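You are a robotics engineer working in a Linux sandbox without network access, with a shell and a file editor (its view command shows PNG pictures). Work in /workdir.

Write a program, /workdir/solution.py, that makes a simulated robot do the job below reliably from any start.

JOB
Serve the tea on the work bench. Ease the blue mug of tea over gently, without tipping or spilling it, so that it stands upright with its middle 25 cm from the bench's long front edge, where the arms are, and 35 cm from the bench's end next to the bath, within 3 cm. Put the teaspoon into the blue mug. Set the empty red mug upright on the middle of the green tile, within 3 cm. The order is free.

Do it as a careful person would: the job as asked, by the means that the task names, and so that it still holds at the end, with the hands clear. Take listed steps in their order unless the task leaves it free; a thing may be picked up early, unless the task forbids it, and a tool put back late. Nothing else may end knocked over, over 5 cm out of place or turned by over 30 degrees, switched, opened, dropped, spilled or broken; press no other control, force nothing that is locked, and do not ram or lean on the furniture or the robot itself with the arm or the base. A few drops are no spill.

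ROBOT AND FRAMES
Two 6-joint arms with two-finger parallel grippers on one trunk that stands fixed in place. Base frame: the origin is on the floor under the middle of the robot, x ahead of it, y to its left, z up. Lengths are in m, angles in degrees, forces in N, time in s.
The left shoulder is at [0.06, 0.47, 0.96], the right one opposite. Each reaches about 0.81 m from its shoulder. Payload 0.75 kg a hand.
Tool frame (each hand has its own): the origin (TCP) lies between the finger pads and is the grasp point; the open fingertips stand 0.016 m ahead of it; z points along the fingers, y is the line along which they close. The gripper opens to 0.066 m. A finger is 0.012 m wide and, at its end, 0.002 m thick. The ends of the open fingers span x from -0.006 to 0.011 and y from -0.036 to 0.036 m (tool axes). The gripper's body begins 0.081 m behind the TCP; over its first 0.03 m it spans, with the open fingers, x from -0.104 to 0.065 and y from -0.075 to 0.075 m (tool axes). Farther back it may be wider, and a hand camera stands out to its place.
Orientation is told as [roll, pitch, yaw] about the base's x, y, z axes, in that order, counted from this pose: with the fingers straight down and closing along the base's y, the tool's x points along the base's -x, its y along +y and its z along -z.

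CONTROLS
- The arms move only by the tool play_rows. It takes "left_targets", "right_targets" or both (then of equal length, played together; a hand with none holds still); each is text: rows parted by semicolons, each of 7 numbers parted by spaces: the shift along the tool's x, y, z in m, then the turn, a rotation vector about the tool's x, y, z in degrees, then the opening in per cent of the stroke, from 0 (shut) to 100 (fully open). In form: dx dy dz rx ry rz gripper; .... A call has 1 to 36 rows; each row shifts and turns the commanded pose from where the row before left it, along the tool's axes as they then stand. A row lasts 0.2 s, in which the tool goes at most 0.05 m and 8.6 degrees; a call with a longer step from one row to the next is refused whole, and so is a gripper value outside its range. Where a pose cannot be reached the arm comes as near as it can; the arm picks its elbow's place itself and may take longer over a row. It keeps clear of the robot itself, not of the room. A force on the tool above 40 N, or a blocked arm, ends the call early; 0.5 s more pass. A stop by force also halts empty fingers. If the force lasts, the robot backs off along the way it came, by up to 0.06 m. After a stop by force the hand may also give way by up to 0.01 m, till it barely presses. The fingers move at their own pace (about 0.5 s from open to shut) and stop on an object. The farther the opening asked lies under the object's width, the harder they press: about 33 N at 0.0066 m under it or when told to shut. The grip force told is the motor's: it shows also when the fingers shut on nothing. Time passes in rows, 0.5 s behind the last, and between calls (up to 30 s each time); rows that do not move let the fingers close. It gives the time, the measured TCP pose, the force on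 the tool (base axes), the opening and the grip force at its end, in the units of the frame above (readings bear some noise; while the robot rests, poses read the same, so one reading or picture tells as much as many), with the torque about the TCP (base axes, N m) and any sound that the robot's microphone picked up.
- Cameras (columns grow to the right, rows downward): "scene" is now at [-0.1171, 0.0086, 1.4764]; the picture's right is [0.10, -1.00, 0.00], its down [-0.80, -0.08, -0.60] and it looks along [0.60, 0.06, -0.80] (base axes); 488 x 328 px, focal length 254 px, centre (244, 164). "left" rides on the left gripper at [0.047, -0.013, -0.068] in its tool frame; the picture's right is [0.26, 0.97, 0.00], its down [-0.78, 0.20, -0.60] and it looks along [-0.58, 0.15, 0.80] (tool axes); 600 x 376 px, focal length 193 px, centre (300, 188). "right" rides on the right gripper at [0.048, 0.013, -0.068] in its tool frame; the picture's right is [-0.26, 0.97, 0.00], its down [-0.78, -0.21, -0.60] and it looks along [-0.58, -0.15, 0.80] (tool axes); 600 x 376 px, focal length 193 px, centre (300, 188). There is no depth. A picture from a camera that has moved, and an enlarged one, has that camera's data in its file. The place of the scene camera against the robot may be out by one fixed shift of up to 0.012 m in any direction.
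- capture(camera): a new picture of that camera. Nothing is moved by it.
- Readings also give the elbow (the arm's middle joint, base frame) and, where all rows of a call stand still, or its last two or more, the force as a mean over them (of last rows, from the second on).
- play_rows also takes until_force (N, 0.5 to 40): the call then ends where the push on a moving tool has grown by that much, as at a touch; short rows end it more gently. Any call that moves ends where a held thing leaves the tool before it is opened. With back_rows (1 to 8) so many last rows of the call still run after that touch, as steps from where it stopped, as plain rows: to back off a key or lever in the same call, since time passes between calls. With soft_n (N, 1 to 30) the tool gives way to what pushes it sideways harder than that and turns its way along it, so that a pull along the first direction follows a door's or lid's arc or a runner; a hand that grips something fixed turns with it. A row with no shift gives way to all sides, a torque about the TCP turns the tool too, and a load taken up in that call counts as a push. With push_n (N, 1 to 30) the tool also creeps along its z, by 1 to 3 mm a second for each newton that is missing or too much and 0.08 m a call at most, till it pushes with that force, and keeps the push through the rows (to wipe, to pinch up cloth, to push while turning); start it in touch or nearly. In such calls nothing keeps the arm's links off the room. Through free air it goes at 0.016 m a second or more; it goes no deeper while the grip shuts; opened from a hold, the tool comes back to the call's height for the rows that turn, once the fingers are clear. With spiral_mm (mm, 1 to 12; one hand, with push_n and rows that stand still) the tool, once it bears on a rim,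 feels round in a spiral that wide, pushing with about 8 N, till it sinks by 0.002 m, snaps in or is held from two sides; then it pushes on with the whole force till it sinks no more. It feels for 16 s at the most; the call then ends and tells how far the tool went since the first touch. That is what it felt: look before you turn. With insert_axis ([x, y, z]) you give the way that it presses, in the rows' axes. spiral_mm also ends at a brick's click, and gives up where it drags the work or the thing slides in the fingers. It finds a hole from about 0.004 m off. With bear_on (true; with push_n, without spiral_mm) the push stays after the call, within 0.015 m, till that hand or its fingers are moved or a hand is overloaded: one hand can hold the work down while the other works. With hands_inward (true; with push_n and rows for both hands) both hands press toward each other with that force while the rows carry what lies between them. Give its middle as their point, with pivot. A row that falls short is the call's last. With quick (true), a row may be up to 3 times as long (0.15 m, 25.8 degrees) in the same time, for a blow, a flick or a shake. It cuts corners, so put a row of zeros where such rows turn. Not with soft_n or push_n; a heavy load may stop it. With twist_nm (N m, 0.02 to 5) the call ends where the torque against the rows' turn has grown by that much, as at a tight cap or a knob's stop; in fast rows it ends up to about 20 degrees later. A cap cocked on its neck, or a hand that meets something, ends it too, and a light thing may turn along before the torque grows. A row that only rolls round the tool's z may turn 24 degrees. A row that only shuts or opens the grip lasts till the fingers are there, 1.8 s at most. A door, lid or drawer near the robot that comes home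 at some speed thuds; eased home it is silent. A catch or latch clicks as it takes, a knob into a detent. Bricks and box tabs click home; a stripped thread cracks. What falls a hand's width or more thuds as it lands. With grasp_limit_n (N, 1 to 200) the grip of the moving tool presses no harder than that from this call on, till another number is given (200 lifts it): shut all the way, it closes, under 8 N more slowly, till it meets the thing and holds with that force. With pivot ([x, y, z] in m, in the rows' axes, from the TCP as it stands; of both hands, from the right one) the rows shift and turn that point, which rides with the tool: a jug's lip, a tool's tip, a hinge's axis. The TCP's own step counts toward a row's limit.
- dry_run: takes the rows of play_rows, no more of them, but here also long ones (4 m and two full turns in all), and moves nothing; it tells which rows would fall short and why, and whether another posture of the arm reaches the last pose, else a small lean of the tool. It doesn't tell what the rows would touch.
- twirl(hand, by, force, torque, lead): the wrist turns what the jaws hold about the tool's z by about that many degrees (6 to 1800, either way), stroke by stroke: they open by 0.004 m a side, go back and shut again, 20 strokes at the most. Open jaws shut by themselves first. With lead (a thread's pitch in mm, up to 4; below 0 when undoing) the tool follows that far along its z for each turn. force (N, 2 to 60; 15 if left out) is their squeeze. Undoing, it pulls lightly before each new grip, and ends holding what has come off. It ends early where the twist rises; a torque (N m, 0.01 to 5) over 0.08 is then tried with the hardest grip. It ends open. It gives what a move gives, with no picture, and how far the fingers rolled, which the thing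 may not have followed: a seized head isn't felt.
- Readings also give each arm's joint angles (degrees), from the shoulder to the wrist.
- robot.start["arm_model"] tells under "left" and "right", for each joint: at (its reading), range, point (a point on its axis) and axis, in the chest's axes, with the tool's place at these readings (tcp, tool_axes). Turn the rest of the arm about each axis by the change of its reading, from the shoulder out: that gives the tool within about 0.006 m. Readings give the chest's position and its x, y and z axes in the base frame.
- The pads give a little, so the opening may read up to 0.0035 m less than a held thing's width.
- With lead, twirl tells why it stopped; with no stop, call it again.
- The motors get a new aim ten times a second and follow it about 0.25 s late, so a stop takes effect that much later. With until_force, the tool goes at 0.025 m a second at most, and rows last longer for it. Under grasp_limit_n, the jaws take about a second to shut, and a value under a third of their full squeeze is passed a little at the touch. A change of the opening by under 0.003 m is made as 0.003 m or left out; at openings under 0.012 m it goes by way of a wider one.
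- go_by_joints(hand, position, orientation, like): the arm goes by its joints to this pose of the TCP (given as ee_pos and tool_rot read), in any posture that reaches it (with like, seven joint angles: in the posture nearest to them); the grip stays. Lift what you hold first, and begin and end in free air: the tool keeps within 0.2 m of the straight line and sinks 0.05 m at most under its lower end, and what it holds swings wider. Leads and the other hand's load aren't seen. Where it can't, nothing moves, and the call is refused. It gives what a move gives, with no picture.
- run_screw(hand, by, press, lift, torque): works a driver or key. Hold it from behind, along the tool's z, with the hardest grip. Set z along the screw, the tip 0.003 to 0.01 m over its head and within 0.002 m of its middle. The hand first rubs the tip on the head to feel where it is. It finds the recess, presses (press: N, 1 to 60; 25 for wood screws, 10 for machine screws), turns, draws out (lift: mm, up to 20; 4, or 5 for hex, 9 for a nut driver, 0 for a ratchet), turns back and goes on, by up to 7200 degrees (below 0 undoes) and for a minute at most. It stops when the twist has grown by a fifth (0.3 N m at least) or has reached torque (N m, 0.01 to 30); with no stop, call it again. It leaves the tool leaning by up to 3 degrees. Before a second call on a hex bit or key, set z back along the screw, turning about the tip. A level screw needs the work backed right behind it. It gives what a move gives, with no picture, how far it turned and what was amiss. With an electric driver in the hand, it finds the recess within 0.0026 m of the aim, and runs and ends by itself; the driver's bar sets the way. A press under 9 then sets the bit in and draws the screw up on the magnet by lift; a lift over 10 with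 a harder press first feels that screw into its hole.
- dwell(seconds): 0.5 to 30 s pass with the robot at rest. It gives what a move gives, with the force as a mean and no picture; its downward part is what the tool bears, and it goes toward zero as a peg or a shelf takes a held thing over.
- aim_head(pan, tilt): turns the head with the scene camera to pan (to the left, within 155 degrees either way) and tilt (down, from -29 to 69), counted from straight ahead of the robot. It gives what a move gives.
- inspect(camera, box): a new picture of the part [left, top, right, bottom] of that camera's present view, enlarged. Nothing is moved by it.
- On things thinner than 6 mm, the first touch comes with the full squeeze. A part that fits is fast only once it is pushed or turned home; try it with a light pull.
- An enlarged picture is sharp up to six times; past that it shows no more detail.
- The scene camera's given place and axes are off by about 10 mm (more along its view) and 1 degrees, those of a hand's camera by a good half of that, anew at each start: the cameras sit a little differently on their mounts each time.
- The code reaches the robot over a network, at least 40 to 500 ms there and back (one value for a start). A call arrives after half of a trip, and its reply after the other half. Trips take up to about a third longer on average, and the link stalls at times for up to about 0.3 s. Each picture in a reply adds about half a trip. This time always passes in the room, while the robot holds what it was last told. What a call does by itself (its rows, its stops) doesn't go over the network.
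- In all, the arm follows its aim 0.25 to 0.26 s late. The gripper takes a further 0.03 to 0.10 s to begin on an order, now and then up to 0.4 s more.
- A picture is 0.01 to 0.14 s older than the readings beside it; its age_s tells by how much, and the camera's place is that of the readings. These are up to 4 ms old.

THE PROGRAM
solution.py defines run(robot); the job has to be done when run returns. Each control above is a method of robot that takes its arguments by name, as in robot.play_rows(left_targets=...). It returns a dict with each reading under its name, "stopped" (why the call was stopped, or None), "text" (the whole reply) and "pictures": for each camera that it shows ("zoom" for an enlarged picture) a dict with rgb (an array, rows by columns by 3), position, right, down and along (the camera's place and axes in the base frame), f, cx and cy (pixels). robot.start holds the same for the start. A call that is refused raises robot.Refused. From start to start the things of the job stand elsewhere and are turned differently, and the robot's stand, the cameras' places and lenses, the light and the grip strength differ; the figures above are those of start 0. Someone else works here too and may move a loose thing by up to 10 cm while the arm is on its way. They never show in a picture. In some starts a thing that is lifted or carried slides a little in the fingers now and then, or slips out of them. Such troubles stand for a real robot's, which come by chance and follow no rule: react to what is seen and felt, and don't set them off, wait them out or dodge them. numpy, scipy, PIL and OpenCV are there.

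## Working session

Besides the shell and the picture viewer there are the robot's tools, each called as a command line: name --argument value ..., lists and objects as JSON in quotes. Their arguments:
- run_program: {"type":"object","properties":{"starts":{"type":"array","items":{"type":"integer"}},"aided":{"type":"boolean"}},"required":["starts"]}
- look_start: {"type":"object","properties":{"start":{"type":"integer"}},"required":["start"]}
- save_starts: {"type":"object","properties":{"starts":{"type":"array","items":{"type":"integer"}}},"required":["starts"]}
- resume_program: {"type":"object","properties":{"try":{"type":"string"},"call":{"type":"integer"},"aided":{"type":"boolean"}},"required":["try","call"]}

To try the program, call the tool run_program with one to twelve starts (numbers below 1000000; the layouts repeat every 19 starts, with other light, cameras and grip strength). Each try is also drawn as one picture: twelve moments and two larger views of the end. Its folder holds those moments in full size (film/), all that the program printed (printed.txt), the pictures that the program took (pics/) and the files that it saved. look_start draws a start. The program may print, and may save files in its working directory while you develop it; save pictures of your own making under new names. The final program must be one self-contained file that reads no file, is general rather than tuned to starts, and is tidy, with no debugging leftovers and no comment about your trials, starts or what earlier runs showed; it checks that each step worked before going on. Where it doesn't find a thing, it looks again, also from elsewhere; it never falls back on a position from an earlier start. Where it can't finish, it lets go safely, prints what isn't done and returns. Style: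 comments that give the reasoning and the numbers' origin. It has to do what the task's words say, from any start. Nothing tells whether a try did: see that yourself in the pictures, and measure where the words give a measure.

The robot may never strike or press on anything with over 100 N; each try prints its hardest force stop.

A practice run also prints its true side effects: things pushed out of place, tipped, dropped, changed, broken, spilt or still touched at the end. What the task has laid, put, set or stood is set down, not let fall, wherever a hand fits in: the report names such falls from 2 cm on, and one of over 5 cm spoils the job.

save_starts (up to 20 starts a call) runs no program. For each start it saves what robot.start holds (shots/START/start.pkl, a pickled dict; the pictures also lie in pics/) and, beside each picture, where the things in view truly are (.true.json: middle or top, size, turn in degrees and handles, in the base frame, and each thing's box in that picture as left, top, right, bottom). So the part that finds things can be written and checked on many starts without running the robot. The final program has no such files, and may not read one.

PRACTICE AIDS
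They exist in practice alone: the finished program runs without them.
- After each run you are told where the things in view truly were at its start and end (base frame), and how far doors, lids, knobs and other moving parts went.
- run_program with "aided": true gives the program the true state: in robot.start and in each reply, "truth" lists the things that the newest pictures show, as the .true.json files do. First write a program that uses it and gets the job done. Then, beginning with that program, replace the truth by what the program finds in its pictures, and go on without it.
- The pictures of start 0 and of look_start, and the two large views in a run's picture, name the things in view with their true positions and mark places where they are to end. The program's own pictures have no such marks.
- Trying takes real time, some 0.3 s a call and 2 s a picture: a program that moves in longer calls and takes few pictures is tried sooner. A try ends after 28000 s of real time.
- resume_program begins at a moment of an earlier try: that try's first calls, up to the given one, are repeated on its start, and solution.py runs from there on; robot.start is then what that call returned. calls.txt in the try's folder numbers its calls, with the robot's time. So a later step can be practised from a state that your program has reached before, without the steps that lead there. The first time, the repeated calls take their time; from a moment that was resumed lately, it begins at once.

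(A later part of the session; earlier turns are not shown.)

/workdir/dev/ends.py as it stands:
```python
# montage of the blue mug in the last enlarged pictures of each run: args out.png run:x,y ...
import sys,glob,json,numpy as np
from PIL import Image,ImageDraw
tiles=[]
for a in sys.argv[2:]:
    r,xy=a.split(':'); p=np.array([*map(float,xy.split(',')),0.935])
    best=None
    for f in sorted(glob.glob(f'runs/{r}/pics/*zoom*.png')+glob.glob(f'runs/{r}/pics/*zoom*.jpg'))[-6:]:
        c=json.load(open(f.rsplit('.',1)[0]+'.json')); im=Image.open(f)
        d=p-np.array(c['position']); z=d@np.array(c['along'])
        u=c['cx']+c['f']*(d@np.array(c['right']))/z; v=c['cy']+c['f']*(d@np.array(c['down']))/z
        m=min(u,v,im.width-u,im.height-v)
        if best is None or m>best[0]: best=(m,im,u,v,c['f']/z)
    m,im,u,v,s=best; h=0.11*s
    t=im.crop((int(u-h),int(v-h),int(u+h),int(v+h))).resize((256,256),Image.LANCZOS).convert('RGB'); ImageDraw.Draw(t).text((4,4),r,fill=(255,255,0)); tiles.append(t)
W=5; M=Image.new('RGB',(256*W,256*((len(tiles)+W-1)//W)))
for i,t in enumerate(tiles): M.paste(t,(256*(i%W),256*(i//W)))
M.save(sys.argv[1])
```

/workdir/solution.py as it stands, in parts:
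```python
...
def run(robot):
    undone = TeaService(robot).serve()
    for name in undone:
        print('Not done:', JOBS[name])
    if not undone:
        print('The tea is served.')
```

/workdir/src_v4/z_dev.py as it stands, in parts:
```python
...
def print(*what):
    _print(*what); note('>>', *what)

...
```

View /workdir/dev/slip227.png

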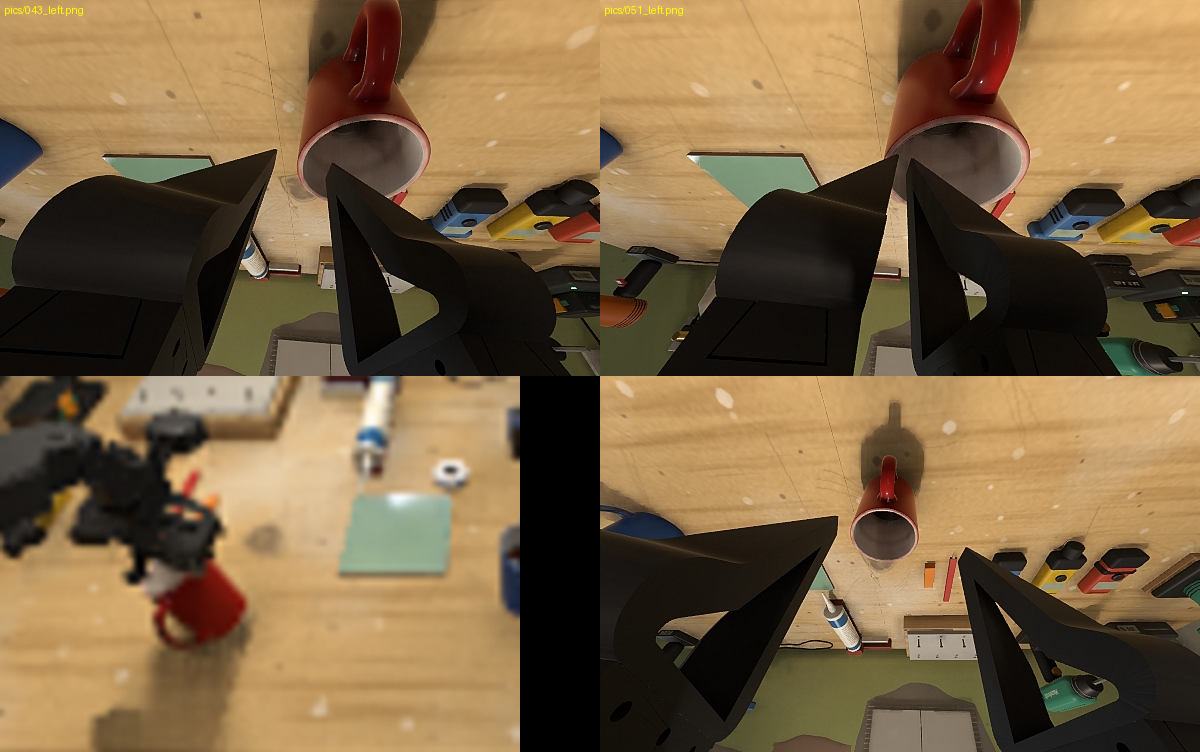

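run_program --starts '[3011,4527,6090,7316,10444,25873,48120,77701,130562,400913,651288,902345]'

```text
start 3011: the program ran to its end; ended at 247 s after 166 calls; force stops 0; side effects: none; picture: runs/028_start3011/film.png
truly, at the start (base frame, m): mug middle [0.466, 0.08, 0.907], turned 180.0 degrees; work bench top [0.64, 0.42, 0.86], turned -180.0 degrees; teaspoon middle [0.462, -0.283, 0.867], turned 113.0 degrees; mug middle [0.412, 0.413, 0.907], turned 180.0 degrees; wall tile middle [0.497, 0.251, 0.863], turned -53.0 degrees; roller wheel middle [0.535, -0.28, 0.881], turned to 0.0 degrees (shut 0.0, open 360.0)
truly, at the end (base frame, m): mug middle [0.495, -0.076, 0.907], turned 145.0 degrees; work bench top [0.64, 0.42, 0.86], turned -180.0 degrees; teaspoon middle [0.518, -0.067, 0.931], turned -77.0 degrees; mug middle [0.489, 0.261, 0.914], turned 112.0 degrees; wall tile middle [0.497, 0.251, 0.863], turned -53.0 degrees; roller wheel middle [0.535, -0.28, 0.881], turned to 0.0 degrees (shut 0.0, open 360.0); levelling wedge middle [0.61, 0.545, 0.868], turned -180.0 degrees
truly, parts that move: roller wheel turns from 0 (shut) to 360 (open) degrees: 0 at the start, 0 to 0 on the way, 0 at the end; stud finder button slides from 0 (shut) to 3 (open) mm: -0 at the start, -0 to -0 on the way, -0 at the end; damp meter button slides from 0 (shut) to 3 (open) mm: -0 at the start, -0 to -0 on the way, -0 at the end; sealant gun trigger turns from 0 (shut) to 19 (open) degrees: -0 at the start, -0 to -0 on the way, -0 at the end; board screw 2 slides from 0 (shut) to 20 (open) mm: 0 at the start, 0 to 0 on the way, 0 at the end; board screw 3 slides from 0 (shut) to 20 (open) mm: 0 at the start, 0 to 0 on the way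, 0 at the end; board screw 4 slides from 0 (shut) to 20 (open) mm: 0 at the start, 0 to 0 on the way, 0 at the end; heat gun switch turns from 0 (shut) to 50 (open) degrees: -0 at the start, -0 to -0 on the way, -0 at the end
Setback: the red mug has slipped in the fingers
Setback: the teaspoon is not where it was
The tea is served.

start 4527: the program ran to its end; ended at 182 s after 123 calls; force stops 0; side effects: none; picture: runs/028_start4527/film.png
truly, at the start (base frame, m): mug middle [0.451, 0.101, 0.907], turned 180.0 degrees; work bench top [0.59, 0.42, 0.86], turned -180.0 degrees; teaspoon middle [0.456, -0.175, 0.867], turned 10.0 degrees; mug middle [0.356, 0.202, 0.907], turned 180.0 degrees; wall tile middle [0.52, 0.25, 0.863], turned -180.0 degrees; roller wheel middle [0.485, -0.28, 0.881], turned to 0.0 degrees (shut 0.0, open 360.0)
truly, at the end (base frame, m): mug middle [0.439, -0.079, 0.907], turned 156.0 degrees; work bench top [0.59, 0.42, 0.86], turned -180.0 degrees; teaspoon middle [0.471, -0.07, 0.931], turned -120.0 degrees; mug middle [0.511, 0.246, 0.914], turned -165.0 degrees; wall tile middle [0.52, 0.25, 0.863], turned -180.0 degrees; levelling wedge middle [0.56, 0.545, 0.868], turned -180.0 degrees; roller wheel middle [0.485, -0.28, 0.881], turned to 0.0 degrees (shut 0.0, open 360.0); carpenter's pencil middle [0.58, 0.59, 0.863], turned -180.0 degrees; stud finder middle [0.55, 0.69, 0.874], turned -90.0 degrees
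truly, parts that move: roller wheel turns from 0 (shut) to 360 (open) degrees: 0 at the start, 0 to 0 on the way, 0 at the end; stud finder button slides from 0 (shut) to 3 (open) mm: -0 at the start, -0 to -0 on the way, -0 at the end; board screw 4 slides from 0 (shut) to 20 (open) mm: 0 at the start, 0 to 0 on the way, 0 at the end; sealant gun trigger turns from 0 (shut) to 19 (open) degrees: -0 at the start, -0 to -0 on the way, -0 at the end; board screw 3 slides from 0 (shut) to 20 (open) mm: 0 at the start, 0 to 0 on the way, 0 at the end; heat gun switch turns from 0 (shut) to 50 (open) degrees: -0 at the start, -0 to -0 on the way, -0 at the end; sprayer pump slides from 0 (shut) to 55 (open) mm: -0 at the start, -0 to -0 on the way, -0 at the end
The tea is served.

start 6090: the program ran to its end; ended at 236 s after 168 calls; force stops 0; side effects: none; picture: runs/028_start6090/film.png
truly, at the start (base frame, m): mug middle [0.451, 0.118, 0.907], turned 180.0 degrees; work bench top [0.69, 0.37, 0.86], turned 180.0 degrees; teaspoon middle [0.396, -0.353, 0.867], turned -25.0 degrees; mug middle [0.38, 0.344, 0.907], turned 180.0 degrees; wall tile middle [0.62, 0.2, 0.863], turned 180.0 degrees
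truly, at the end (base frame, m): mug middle [0.541, -0.131, 0.907], turned -173.0 degrees; work bench top [0.69, 0.37, 0.86], turned 180.0 degrees; mug middle [0.616, 0.198, 0.914], turned -173.0 degrees; wall tile middle [0.62, 0.2, 0.863], turned 180.0 degrees; roller wheel middle [0.585, -0.33, 0.881], turned to 0.0 degrees (shut 0.0, open 360.0)
truly, parts that move: roller wheel turns from 0 (shut) to 360 (open) degrees: 0 at the start, 0 to 0 on the way, 0 at the end; stud finder button slides from 0 (shut) to 3 (open) mm: -0 at the start, -0 to -0 on the way, -0 at the end; board screw 3 slides from 0 (shut) to 20 (open) mm: 0 at the start, 0 to 0 on the way, 0 at the end; sealant gun trigger turns from 0 (shut) to 19 (open) degrees: -0 at the start, -0 to -0 on the way, -0 at the end; board screw 4 slides from 0 (shut) to 20 (open) mm: 0 at the start, 0 to 0 on the way, 0 at the end; board screw 2 slides from 0 (shut) to 20 (open) mm: 0 at the start, 0 to 0 on the way, 0 at the end; sprayer pump slides from 0 (shut) to 55 (open) mm: -0 at the start, -0 to -0 on the way, -0 at the end; heat gun switch turns from 0 (shut) to 50 (open) degrees: -0 at the start, -0 to -0 on the way, -0 at the end
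Setback: the red mug is not where it was
The tea is served.

start 7316: the program ran to its end; ended at 173 s after 136 calls; force stops 0; side effects: none; picture: runs/028_start7316/film.png
truly, at the start (base frame, m): mug middle [0.467, -0.034, 0.907], turned 180.0 degrees; work bench top [0.64, 0.37, 0.86], turned 180.0 degrees; teaspoon middle [0.343, -0.249, 0.867], turned -177.0 degrees; mug middle [0.413, 0.313, 0.907], turned 180.0 degrees; wall tile middle [0.523, 0.157, 0.863], turned -1.0 degrees; roller wheel middle [0.535, -0.33, 0.881], turned to 0.0 degrees (shut 0.0, open 360.0)
truly, at the end (base frame, m): mug middle [0.494, -0.129, 0.907], turned -179.0 degrees; work bench top [0.64, 0.37, 0.86], turned 180.0 degrees; teaspoon middle [0.526, -0.111, 0.931], turned -107.0 degrees; mug middle [0.516, 0.154, 0.914], turned 171.0 degrees; wall tile middle [0.523, 0.157, 0.863], turned -1.0 degrees; roller wheel middle [0.535, -0.33, 0.881], turned to 0.0 degrees (shut 0.0, open 360.0); levelling wedge middle [0.61, 0.495, 0.868], turned 180.0 degrees
truly, parts that move: roller wheel turns from 0 (shut) to 360 (open) degrees: 0 at the start, 0 to 0 on the way, 0 at the end; stud finder button slides from 0 (shut) to 3 (open) mm: -0 at the start, -0 to -0 on the way, -0 at the end; sealant gun trigger turns from 0 (shut) to 19 (open) degrees: -0 at the start, -0 to -0 on the way, -0 at the end; board screw 3 slides from 0 (shut) to 20 (open) mm: 0 at the start, 0 to 0 on the way, 0 at the end; board screw 4 slides from 0 (shut) to 20 (open) mm: 0 at the start, 0 to 0 on the way, 0 at the end; sprayer pump slides from 0 (shut) to 55 (open) mm: -0 at the start, -0 to -0 on the way, -0 at the end; heat gun switch turns from 0 (shut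) to 50 (open) degrees: -0 at the start, -0 to -0 on the way, -0 at the end
Setback: the teaspoon is not where it was
The tea is served.

start 10444: the program ran to its end; ended at 202 s after 149 calls; force stops 0; side effects: none; picture: runs/028_start10444/film.png
truly, at the start (base frame, m): mug middle [0.348, -0.106, 0.907], turned 180.0 degrees; work bench top [0.59, 0.32, 0.86], turned -180.0 degrees; teaspoon middle [0.357, -0.32, 0.867], turned 80.0 degrees; mug middle [0.279, 0.161, 0.907], turned 180.0 degrees; wall tile middle [0.485, 0.073, 0.863], turned -102.0 degrees; roller wheel middle [0.485, -0.38, 0.881], turned to 0.0 degrees (shut 0.0, open 360.0); seam roller middle [0.571, -0.392, 0.875], turned 180.0 degrees; thread tape middle [0.64, 0.08, 0.868], turned -180.0 degrees
truly, at the end (base frame, m): mug middle [0.443, -0.183, 0.907], turned 178.0 degrees; work bench top [0.59, 0.32, 0.86], turned -180.0 degrees; teaspoon middle [0.473, -0.167, 0.93], turned -105.0 degrees; mug middle [0.48, 0.07, 0.914], turned 175.0 degrees; wall tile middle [0.485, 0.073, 0.863], turned -102.0 degrees; roller wheel middle [0.485, -0.38, 0.881], turned to 0.0 degrees (shut 0.0, open 360.0); levelling wedge middle [0.56, 0.445, 0.868], turned -180.0 degrees; stud finder middle [0.55, 0.59, 0.874], turned -90.0 degrees; carpenter's pencil middle [0.58, 0.49, 0.863], turned -180.0 degrees; damp meter middle [0.546, 0.69, 0.874], turned -90.0 degrees; seam roller middle [0.571, -0.392, 0.875], turned 180.0 degrees
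truly, parts that move: roller wheel turns from 0 (shut) to 360 (open) degrees: 0 at the start, 0 to 0 on the way, 0 at the end; stud finder button slides from 0 (shut) to 3 (open) mm: -0 at the start, -0 to -0 on the way, -0 at the end; damp meter button slides from 0 (shut) to 3 (open) mm: -0 at the start, -0 to -0 on the way, -0 at the end; sealant gun trigger turns from 0 (shut) to 19 (open) degrees: -0 at the start, -0 to -0 on the way, -0 at the end; board screw 4 slides from 0 (shut) to 20 (open) mm: 0 at the start, 0 to 0 on the way, 0 at the end; sprayer pump slides from 0 (shut) to 55 (open) mm: -0 at the start, -0 to -0 on the way, -0 at the end; heat gun switch turns from 0 (shut) to 50 (open) degrees: -0 at the start, -0 to -0 on the way, -0 at the end
Setback: the red mug is not where it was
The tea is served.

start 25873: the program ran to its end; ended at 169 s after 132 calls; force stops 0; side effects: none; picture: runs/028_start25873/film.png
truly, at the start (base frame, m): mug middle [0.376, 0.053, 0.907], turned 180.0 degrees; work bench top [0.59, 0.37, 0.86], turned 180.0 degrees; teaspoon middle [0.298, -0.228, 0.867], turned 158.0 degrees; mug middle [0.337, 0.386, 0.907], turned 180.0 degrees; wall tile middle [0.52, 0.2, 0.863], turned 180.0 degrees; roller wheel middle [0.485, -0.33, 0.881], turned to 0.0 degrees (shut 0.0, open 360.0); thread tape middle [0.64, 0.13, 0.868], turned 180.0 degrees
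truly, at the end (base frame, m): mug middle [0.44, -0.126, 0.907], turned -179.0 degrees; work bench top [0.59, 0.37, 0.86], turned 180.0 degrees; teaspoon middle [0.467, -0.105, 0.931], turned -102.0 degrees; mug middle [0.517, 0.202, 0.914], turned 166.0 degrees; wall tile middle [0.52, 0.2, 0.863], turned 180.0 degrees; roller wheel middle [0.485, -0.33, 0.881], turned to 0.0 degrees (shut 0.0, open 360.0); levelling wedge middle [0.56, 0.495, 0.868], turned 180.0 degrees; carpenter's pencil middle [0.58, 0.54, 0.863], turned 180.0 degrees; stud finder middle [0.55, 0.64, 0.874], turned -90.0 degrees
truly, parts that move: roller wheel turns from 0 (shut) to 360 (open) degrees: 0 at the start, 0 to 0 on the way, 0 at the end; stud finder button slides from 0 (shut) to 3 (open) mm: -0 at the start, -0 to -0 on the way, -0 at the end; damp meter button slides from 0 (shut) to 3 (open) mm: -0 at the start, -0 to -0 on the way, -0 at the end; sealant gun trigger turns from 0 (shut) to 19 (open) degrees: -0 at the start, -0 to -0 on the way, -0 at the end; board screw 2 slides from 0 (shut) to 20 (open) mm: 0 at the start, 0 to 0 on the way, 0 at the end; board screw 4 slides from 0 (shut) to 20 (open) mm: 0 at the start, 0 to 0 on the way, 0 at the end; board screw 3 slides from 0 (shut) to 20 (open) mm: 0 at the start, 0 to 0 on the way, 0 at the end; sprayer pump slides from 0 (shut) to 55 (open) mm: -0 at the start, -0 to -0 on the way, -0 at the end
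The tea is served.

start 48120: the program ran to its end; ended at 156 s after 120 calls; force stops 0; side effects: none; picture: runs/028_start48120/film.png
truly, at the start (base frame, m): mug middle [0.444, -0.002, 0.907], turned 180.0 degrees; work bench top [0.59, 0.37, 0.86], turned -180.0 degrees; teaspoon middle [0.356, -0.269, 0.867], turned 5.0 degrees; mug middle [0.352, 0.139, 0.907], turned 180.0 degrees; wall tile middle [0.52, 0.2, 0.863], turned -180.0 degrees; roller wheel middle [0.485, -0.33, 0.881], turned to 0.0 degrees (shut 0.0, open 360.0)
truly, at the end (base frame, m): mug middle [0.443, -0.134, 0.907], turned 179.0 degrees; work bench top [0.59, 0.37, 0.86], turned -180.0 degrees; teaspoon middle [0.476, -0.118, 0.93], turned -111.0 degrees; mug middle [0.521, 0.198, 0.914], turned -163.0 degrees; wall tile middle [0.52, 0.2, 0.863], turned 180.0 degrees; roller wheel middle [0.485, -0.33, 0.881], turned to 0.0 degrees (shut 0.0, open 360.0); levelling wedge middle [0.56, 0.495, 0.868], turned -180.0 degrees; stud finder middle [0.55, 0.64, 0.874], turned -90.0 degrees; carpenter's pencil middle [0.58, 0.54, 0.863], turned -180.0 degrees
truly, parts that move: roller wheel turns from 0 (shut) to 360 (open) degrees: 0 at the start, 0 to 0 on the way, 0 at the end; damp meter button slides from 0 (shut) to 3 (open) mm: -0 at the start, -0 to -0 on the way, -0 at the end; stud finder button slides from 0 (shut) to 3 (open) mm: -0 at the start, -0 to -0 on the way, -0 at the end; sealant gun trigger turns from 0 (shut) to 19 (open) degrees: -0 at the start, -0 to -0 on the way, -0 at the end; board screw 4 slides from 0 (shut) to 20 (open) mm: 0 at the start, 0 to 0 on the way, 0 at the end; sprayer pump slides from 0 (shut) to 55 (open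) mm: -0 at the start, -0 to -0 on the way, -0 at the end
The tea is served.

start 77701: the program ran to its end; ended at 231 s after 159 calls; force stops 0; side effects: none; picture: runs/028_start77701/film.png
truly, at the start (base frame, m): mug middle [0.451, 0.118, 0.907], turned 180.0 degrees; work bench top [0.69, 0.37, 0.86], turned 180.0 degrees; teaspoon middle [0.396, -0.353, 0.867], turned -25.0 degrees; mug middle [0.38, 0.344, 0.907], turned 180.0 degrees; wall tile middle [0.62, 0.2, 0.863], turned 180.0 degrees
truly, at the end (base frame, m): mug middle [0.542, -0.129, 0.907], turned -175.0 degrees; work bench top [0.69, 0.37, 0.86], turned 180.0 degrees; mug middle [0.61, 0.2, 0.914], turned 175.0 degrees; wall tile middle [0.62, 0.2, 0.863], turned 180.0 degrees; roller wheel middle [0.585, -0.33, 0.881], turned to 0.0 degrees (shut 0.0, open 360.0)
truly, parts that move: roller wheel turns from 0 (shut) to 360 (open) degrees: 0 at the start, 0 to 0 on the way, 0 at the end; stud finder button slides from 0 (shut) to 3 (open) mm: -0 at the start, -0 to -0 on the way, -0 at the end; damp meter button slides from 0 (shut) to 3 (open) mm: -0 at the start, -0 to -0 on the way, -0 at the end; sealant gun trigger turns from 0 (shut) to 19 (open) degrees: -0 at the start, -0 to -0 on the way, -0 at the end; board screw 2 slides from 0 (shut) to 20 (open) mm: 0 at the start, 0 to 0 on the way, 0 at the end; board screw 3 slides from 0 (shut) to 20 (open) mm: 0 at the start, 0 to 0 on the way, 0 at the end; board screw 4 slides from 0 (shut) to 20 (open) mm: 0 at the start, 0 to 0 on the way, 0 at the end; sprayer pump slides from 0 (shut) to 55 (open) mm: -0 at the start, -0 to -0 on the way, -0 at the end
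The tea is served.

start 130562: the program ran to its end; ended at 193 s after 124 calls; force stops 0; side effects: none; picture: runs/028_start130562/film.png
truly, at the start (base frame, m): mug middle [0.348, -0.106, 0.907], turned 180.0 degrees; work bench top [0.59, 0.32, 0.86], turned -180.0 degrees; teaspoon middle [0.357, -0.32, 0.867], turned 80.0 degrees; mug middle [0.279, 0.161, 0.907], turned 180.0 degrees; wall tile middle [0.485, 0.073, 0.863], turned -102.0 degrees; stud finder button middle [0.542, 0.59, 0.891], slid to -0.0 (shut 0.0, open 0.003); levelling wedge middle [0.56, 0.445, 0.868], turned -180.0 degrees; carpenter's pencil middle [0.58, 0.49, 0.863], turned -180.0 degrees; stud finder middle [0.55, 0.59, 0.874], turned -90.0 degrees; roller wheel middle [0.485, -0.38, 0.881], turned to 0.0 degrees (shut 0.0, open 360.0); damp meter middle [0.546, 0.69, 0.874], turned -90.0 degrees; laser measure middle [0.55, 0.79, 0.874], turned -90.0 degrees; seam roller middle [0.571, -0.392, 0.875], turned 180.0 degrees
truly, at the end (base frame, m): mug middle [0.44, -0.181, 0.907], turned -178.0 degrees; work bench top [0.59, 0.32, 0.86], turned -180.0 degrees; mug middle [0.48, 0.073, 0.914], turned -172.0 degrees; wall tile middle [0.485, 0.073, 0.863], turned -102.0 degrees; roller wheel middle [0.485, -0.38, 0.881], turned to 0.0 degrees (shut 0.0, open 360.0); levelling wedge middle [0.56, 0.445, 0.868], turned -180.0 degrees; stud finder middle [0.55, 0.59, 0.874], turned -90.0 degrees; carpenter's pencil middle [0.58, 0.49, 0.863], turned -180.0 degrees; damp meter middle [0.546, 0.69, 0.874], turned -90.0 degrees; seam roller middle [0.571, -0.392, 0.875], turned 180.0 degrees
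truly, parts that move: stud finder button slides from 0 (shut) to 3 (open) mm: -0 at the start, -0 to -0 on the way, -0 at the end; roller wheel turns from 0 (shut) to 360 (open) degrees: 0 at the start, 0 to 0 on the way, 0 at the end; damp meter button slides from 0 (shut) to 3 (open) mm: -0 at the start, -0 to -0 on the way, -0 at the end; sealant gun trigger turns from 0 (shut) to 19 (open) degrees: -0 at the start, -0 to -0 on the way, -0 at the end; sprayer pump slides from 0 (shut) to 55 (open) mm: -0 at the start, -0 to -0 on the way, -0 at the end
The tea is served.

start 400913: the program ran to its end; ended at 164 s after 140 calls; force stops 0; side effects: none; picture: runs/028_start400913/film.png
truly, at the start (base frame, m): mug middle [0.348, -0.106, 0.907], turned 180.0 degrees; work bench top [0.59, 0.32, 0.86], turned -180.0 degrees; teaspoon middle [0.357, -0.32, 0.867], turned 80.0 degrees; mug middle [0.279, 0.161, 0.907], turned 180.0 degrees; wall tile middle [0.485, 0.073, 0.863], turned -102.0 degrees; roller wheel middle [0.485, -0.38, 0.881], turned to 0.0 degrees (shut 0.0, open 360.0); seam roller middle [0.571, -0.392, 0.875], turned 180.0 degrees; thread tape middle [0.64, 0.08, 0.868], turned -180.0 degrees
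truly, at the end (base frame, m): mug middle [0.441, -0.181, 0.907], turned -179.0 degrees; work bench top [0.59, 0.32, 0.86], turned -180.0 degrees; teaspoon middle [0.47, -0.164, 0.93], turned -109.0 degrees; mug middle [0.482, 0.068, 0.914], turned -162.0 degrees; wall tile middle [0.485, 0.073, 0.863], turned -102.0 degrees; roller wheel middle [0.485, -0.38, 0.881], turned to 0.0 degrees (shut 0.0, open 360.0); levelling wedge middle [0.56, 0.445, 0.868], turned -180.0 degrees; stud finder middle [0.55, 0.59, 0.874], turned -90.0 degrees; carpenter's pencil middle [0.58, 0.49, 0.863], turned -180.0 degrees; seam roller middle [0.571, -0.392, 0.875], turned 180.0 degrees; damp meter middle [0.546, 0.69, 0.874], turned -90.0 degrees
truly, parts that move: roller wheel turns from 0 (shut) to 360 (open) degrees: 0 at the start, 0 to 0 on the way, 0 at the end; stud finder button slides from 0 (shut) to 3 (open) mm: -0 at the start, -0 to -0 on the way, -0 at the end; damp meter button slides from 0 (shut) to 3 (open) mm: -0 at the start, -0 to -0 on the way, -0 at the end; sealant gun trigger turns from 0 (shut) to 19 (open) degrees: -0 at the start, -0 to -0 on the way, -0 at the end; sprayer pump slides from 0 (shut) to 55 (open) mm: -0 at the start, -0 to -0 on the way, -0 at the end
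Setback: the red mug is not where it was
The tea is served.

start 651288: the program ran to its end; ended at 145 s after 119 calls; force stops 0; side effects: none; picture: runs/028_start651288/film.png
truly, at the start (base frame, m): mug middle [0.444, 0.018, 0.907], turned 180.0 degrees; work bench top [0.64, 0.37, 0.86], turned -180.0 degrees; teaspoon middle [0.417, -0.319, 0.867], turned 99.0 degrees; mug middle [0.424, 0.24, 0.907], turned 180.0 degrees; wall tile middle [0.57, 0.2, 0.863], turned -180.0 degrees; roller wheel middle [0.535, -0.33, 0.881], turned to 0.0 degrees (shut 0.0, open 360.0)
truly, at the end (base frame, m): mug middle [0.491, -0.128, 0.907], turned -179.0 degrees; work bench top [0.64, 0.37, 0.86], turned -180.0 degrees; mug middle [0.561, 0.199, 0.914], turned -175.0 degrees; wall tile middle [0.57, 0.2, 0.863], turned -180.0 degrees; roller wheel middle [0.535, -0.33, 0.881], turned to 0.0 degrees (shut 0.0, open 360.0); levelling wedge middle [0.61, 0.495, 0.868], turned -180.0 degrees
truly, parts that move: roller wheel turns from 0 (shut) to 360 (open) degrees: 0 at the start, 0 to 0 on the way, 0 at the end; stud finder button slides from 0 (shut) to 3 (open) mm: -0 at the start, -0 to -0 on the way, -0 at the end; sealant gun trigger turns from 0 (shut) to 19 (open) degrees: -0 at the start, -0 to -0 on the way, -0 at the end; board screw 4 slides from 0 (shut) to 20 (open) mm: 0 at the start, 0 to 0 on the way, 0 at the end; sprayer pump slides from 0 (shut) to 55 (open) mm: -0 at the start, -0 to -0 on the way, -0 at the end; heat gun switch turns from 0 (shut) to 50 (open) degrees: -0 at the start, -0 to -0 on the way, -0 at the end
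The tea is served.

start 902345: the program ran to its end; ended at 166 s after 118 calls; force stops 0; side effects: none; picture: runs/028_start902345/film.png
truly, at the start (base frame, m): mug middle [0.377, 0.044, 0.907], turned 180.0 degrees; work bench top [0.59, 0.47, 0.86], turned -180.0 degrees; teaspoon middle [0.298, -0.137, 0.867], turned 157.0 degrees; mug middle [0.29, 0.328, 0.907], turned 180.0 degrees; wall tile middle [0.449, 0.338, 0.863], turned -10.0 degrees; roller wheel middle [0.485, -0.23, 0.881], turned to 0.0 degrees (shut 0.0, open 360.0)
truly, at the end (base frame, m): mug middle [0.441, -0.031, 0.907], turned -180.0 degrees; work bench top [0.59, 0.47, 0.86], turned -180.0 degrees; teaspoon middle [0.466, -0.01, 0.93], turned -95.0 degrees; mug middle [0.445, 0.34, 0.914], turned -172.0 degrees; wall tile middle [0.449, 0.338, 0.863], turned -10.0 degrees; levelling wedge middle [0.56, 0.595, 0.868], turned -180.0 degrees; roller wheel middle [0.485, -0.23, 0.881], turned to 0.0 degrees (shut 0.0, open 360.0); carpenter's pencil middle [0.58, 0.64, 0.863], turned -180.0 degrees
truly, parts that move: roller wheel turns from 0 (shut) to 360 (open) degrees: 0 at the start, 0 to 0 on the way, 0 at the end; stud finder button slides from 0 (shut) to 3 (open) mm: -0 at the start, -0 to -0 on the way, -0 at the end; sealant gun trigger turns from 0 (shut) to 19 (open) degrees: -0 at the start, -0 to -0 on the way, -0 at the end; sprayer pump slides from 0 (shut) to 55 (open) mm: -0 at the start, -0 to -0 on the way, -0 at the end; heat gun switch turns from 0 (shut) to 50 (open) degrees: -0 at the start, -0 to -0 on the way, -0 at the end
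The tea is served.
```

```bash
cd /workdir; python3 - <<'E'
import numpy as np,subprocess
R=[(3011,(.64,.42),(.495,-.076,145),(.489,.261,112),(.497,.251)),(4527,(.59,.42),(.439,-.079,156),(.511,.246,-165),(.52,.25)),(6090,(.69,.37),(.541,-.131,-173),(.616,.198,-173),(.62,.2)),(7316,(.64,.37),(.494,-.129,-179),(.516,.154,171),(.523,.157)),(10444,(.59,.32),(.443,-.183,178),(.48,.07,175),(.485,.073)),(25873,(.59,.37),(.44,-.126,-179),(.517,.202,166),(.52,.2)),(48120,(.59,.37),(.443,-.134,179),(.521,.198,-163),(.52,.2)),(77701,(.69,.37),(.542,-.129,-175),(.61,.2,175),(.62,.2)),(130562,(.59,.32),(.44,-.181,-178),(.48,.073,-172),(.485,.073)),(400913,(.59,.32),(.441,-.181,-179),(.482,.068,-162),(.485,.073)),(651288,(.64,.37),(.491,-.128,-179),(.561,.199,-175),(.57,.2)),(902345,(.59,.47),(.441,-.031,180),(.445,.34,-172),(.449,.338))]
ax=lambda m:np.array(m[:2])-0.019*np.array([np.cos(np.radians(m[2])),np.sin(np.radians(m[2]))])
e=lambda m,t:'%2.0f/%2.0f'%(1000*np.linalg.norm(np.array(m[:2])-t),1000*np.linalg.norm(ax(m)-t))
for s,top,b,r,t in R: print(s,'blue outline/axis',e(b,np.array(top)-[.14,.5]),'red',e(r,np.array(t)))
subprocess.run(['python3','dev/ends.py','dev/ends028.png']+['028_start%d:%.3f,%.3f'%(s,*ax(b)) for s,_,b,_,_ in R])
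E
cmp solution.py runs/028_start3011/solution.py && echo same; sed -n 1,60p solution.py; grep -nE "open\(|pickle|truth|import " solution.py
```

```text
3011 blue outline/axis  6/13 red 13/ 8
4527 blue outline/axis 11/ 9 red 10/ 9
6090 blue outline/axis  9/10 red  4/15
7316 blue outline/axis  6/13 red  8/13
10444 blue outline/axis  8/13 red  6/15
25873 blue outline/axis 11/10 red  4/16
48120 blue outline/axis  8/13 red  2/19
77701 blue outline/axis  8/11 red 10/ 9
130562 blue outline/axis 10/ 9 red  5/14
400913 blue outline/axis  9/10 red  6/15
651288 blue outline/axis  9/10 red  9/10
902345 blue outline/axis  9/10 red  4/16
same
"""Serve the tea: red mug onto the tile, blue mug to its place, teaspoon into the blue mug.

The head camera surveys the bench, one step is planned from what it shows and carried out, the hands go home,
and the bench is surveyed again, till the survey shows all three parts done. So a thing that was moved or that
slipped is simply dealt with from where it is now.

The cameras and the arms' readings are a centimetre and some degrees off, which is more than a grasp allows.
So the bench top is the one reference: the head camera is placed by the bench's edges and the tile, and a
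hand's camera by the wood grain that the head camera has mapped. That also tells where the hand truly is.

Lengths are in metres and angles in degrees, in the base frame unless said otherwise.
"""

import copy
import itertools
from collections import namedtuple
from functools import partial

import cv2
import numpy as np
from scipy.ndimage import gaussian_filter1d
from scipy.optimize import least_squares, minimize
from scipy.spatial.transform import Rotation

# The sizes of the things, as measured on them. Their places always come from the pictures.
BENCH = 0.86                                # height of the bench top
TILE_SIDE, TILE_TOP = 0.15, BENCH + 0.007
MUG_RADIUS, MUG_HEIGHT = 0.039, 0.095
RIM_RADIUS = 0.037                          # to the middle of the 4 mm wall
# The middle line of a mug's handle: (distance from the mug's axis, height).
HANDLE = np.array([(.048, .082), (.056, .083), (.066, .078), (.072, .068), (.0735, .055),
                   (.071, .042), (.063, .028), (.052, .019)])
# The lying teaspoon from its handle's end to its bowl's tip: (distance from its middle, half width, height).
SPOON = np.array([(-.070, .0030, .002), (-.060, .0042, .002), (-.040, .0035, .003),
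                  (-.025, .0030, .005), (.000, .0023, .009), (.018, .0023, .012),
                  (.026, .0070, .012), (.034, .0120, .012), (.045, .0145, .012),
                  (.056, .0125, .012), (.065, .0075, .012), (.070, .0010, .012)])
SPOON_TIP = np.array([0.070, 0, 0.012])

GOAL_FROM_CORNER = np.array([0.25, 0.35])   # the job's measures, from the front edge and from the bath's end
FAR_CORNER = np.array([0.75, 0.6])          # things are sought from the bench's corner to here: the arms' reach
UP = np.array([0.0, 0.0, 1.0])

NAMES = {'red': 'red mug', 'blue': 'blue mug', 'spoon': 'teaspoon'}
JOBS = {'red': 'the red mug on the middle of the tile', 'blue': 'the blue mug in its place',
        'spoon': 'the teaspoon in the blue mug'}


class Setback(Exception):
    """A step did not work out; the hands withdraw and the bench is surveyed anew."""


# ------------------------------------------------------------------ geometry

def turn(axis, degrees):
    return Rotation.from_euler(axis, degrees, degrees=True).as_matrix()


def heading(degrees):
    """Level unit vector(s) at that angle from the base's x."""
14:import copy
15:import itertools
16:from collections import namedtuple
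17:from functools import partial
19:import cv2
20:import numpy as np
21:from scipy.ndimage import gaussian_filter1d
22:from scipy.optimize import least_squares, minimize
23:from scipy.spatial.transform import Rotation
```

View /workdir/dev/ends028.png

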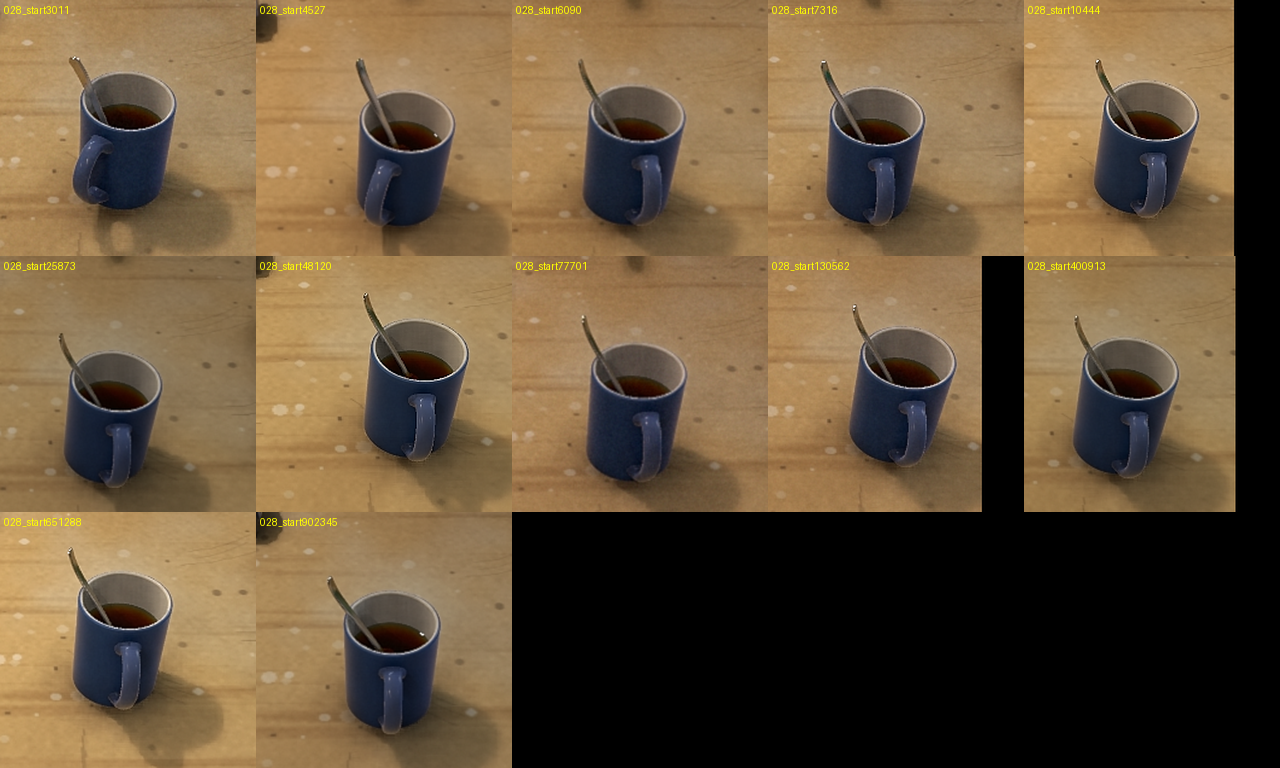

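View /workdir/runs/028_start3011/film.png

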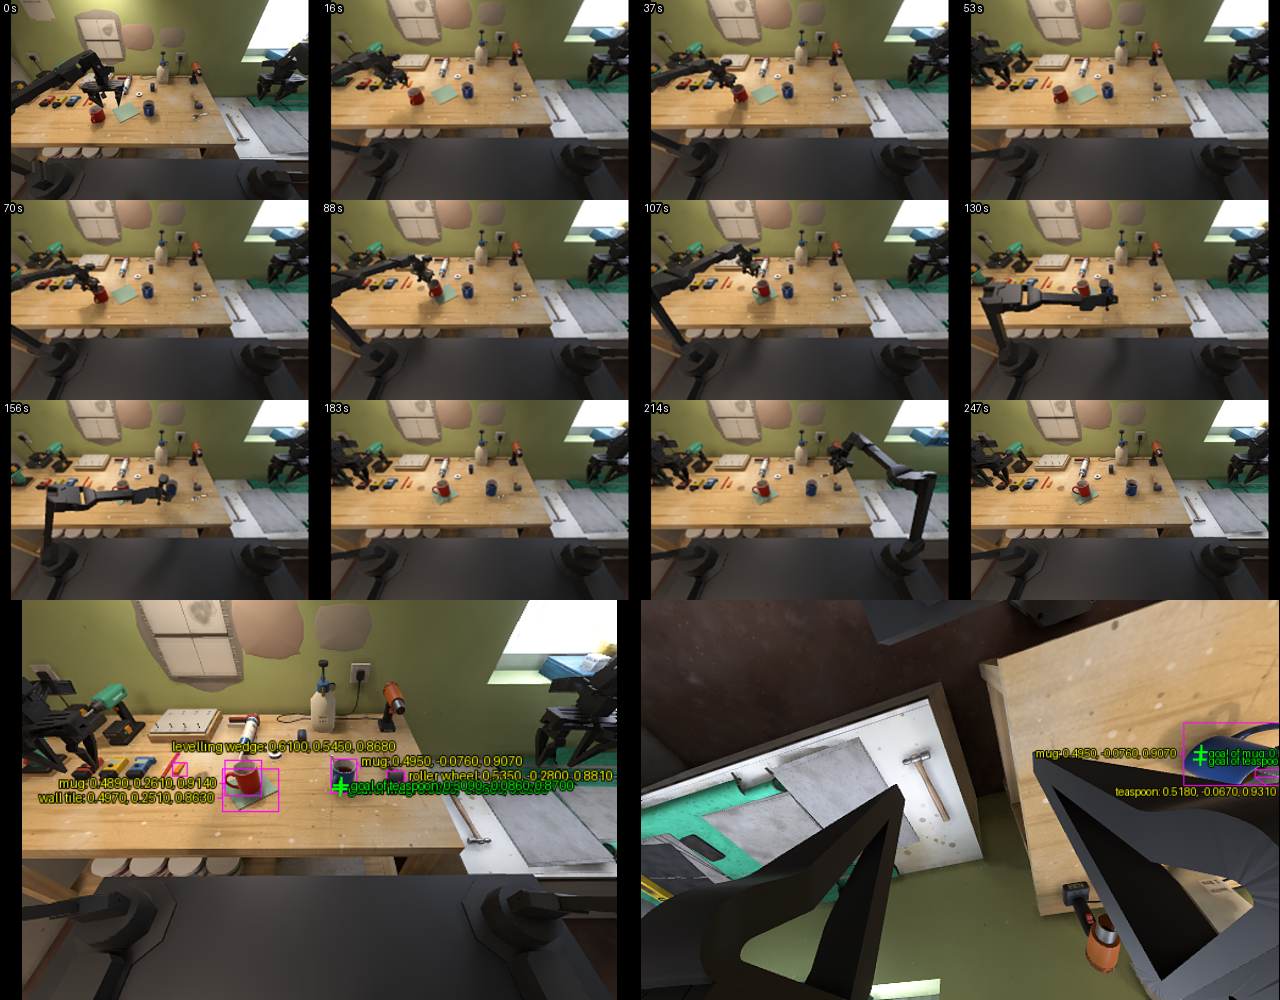

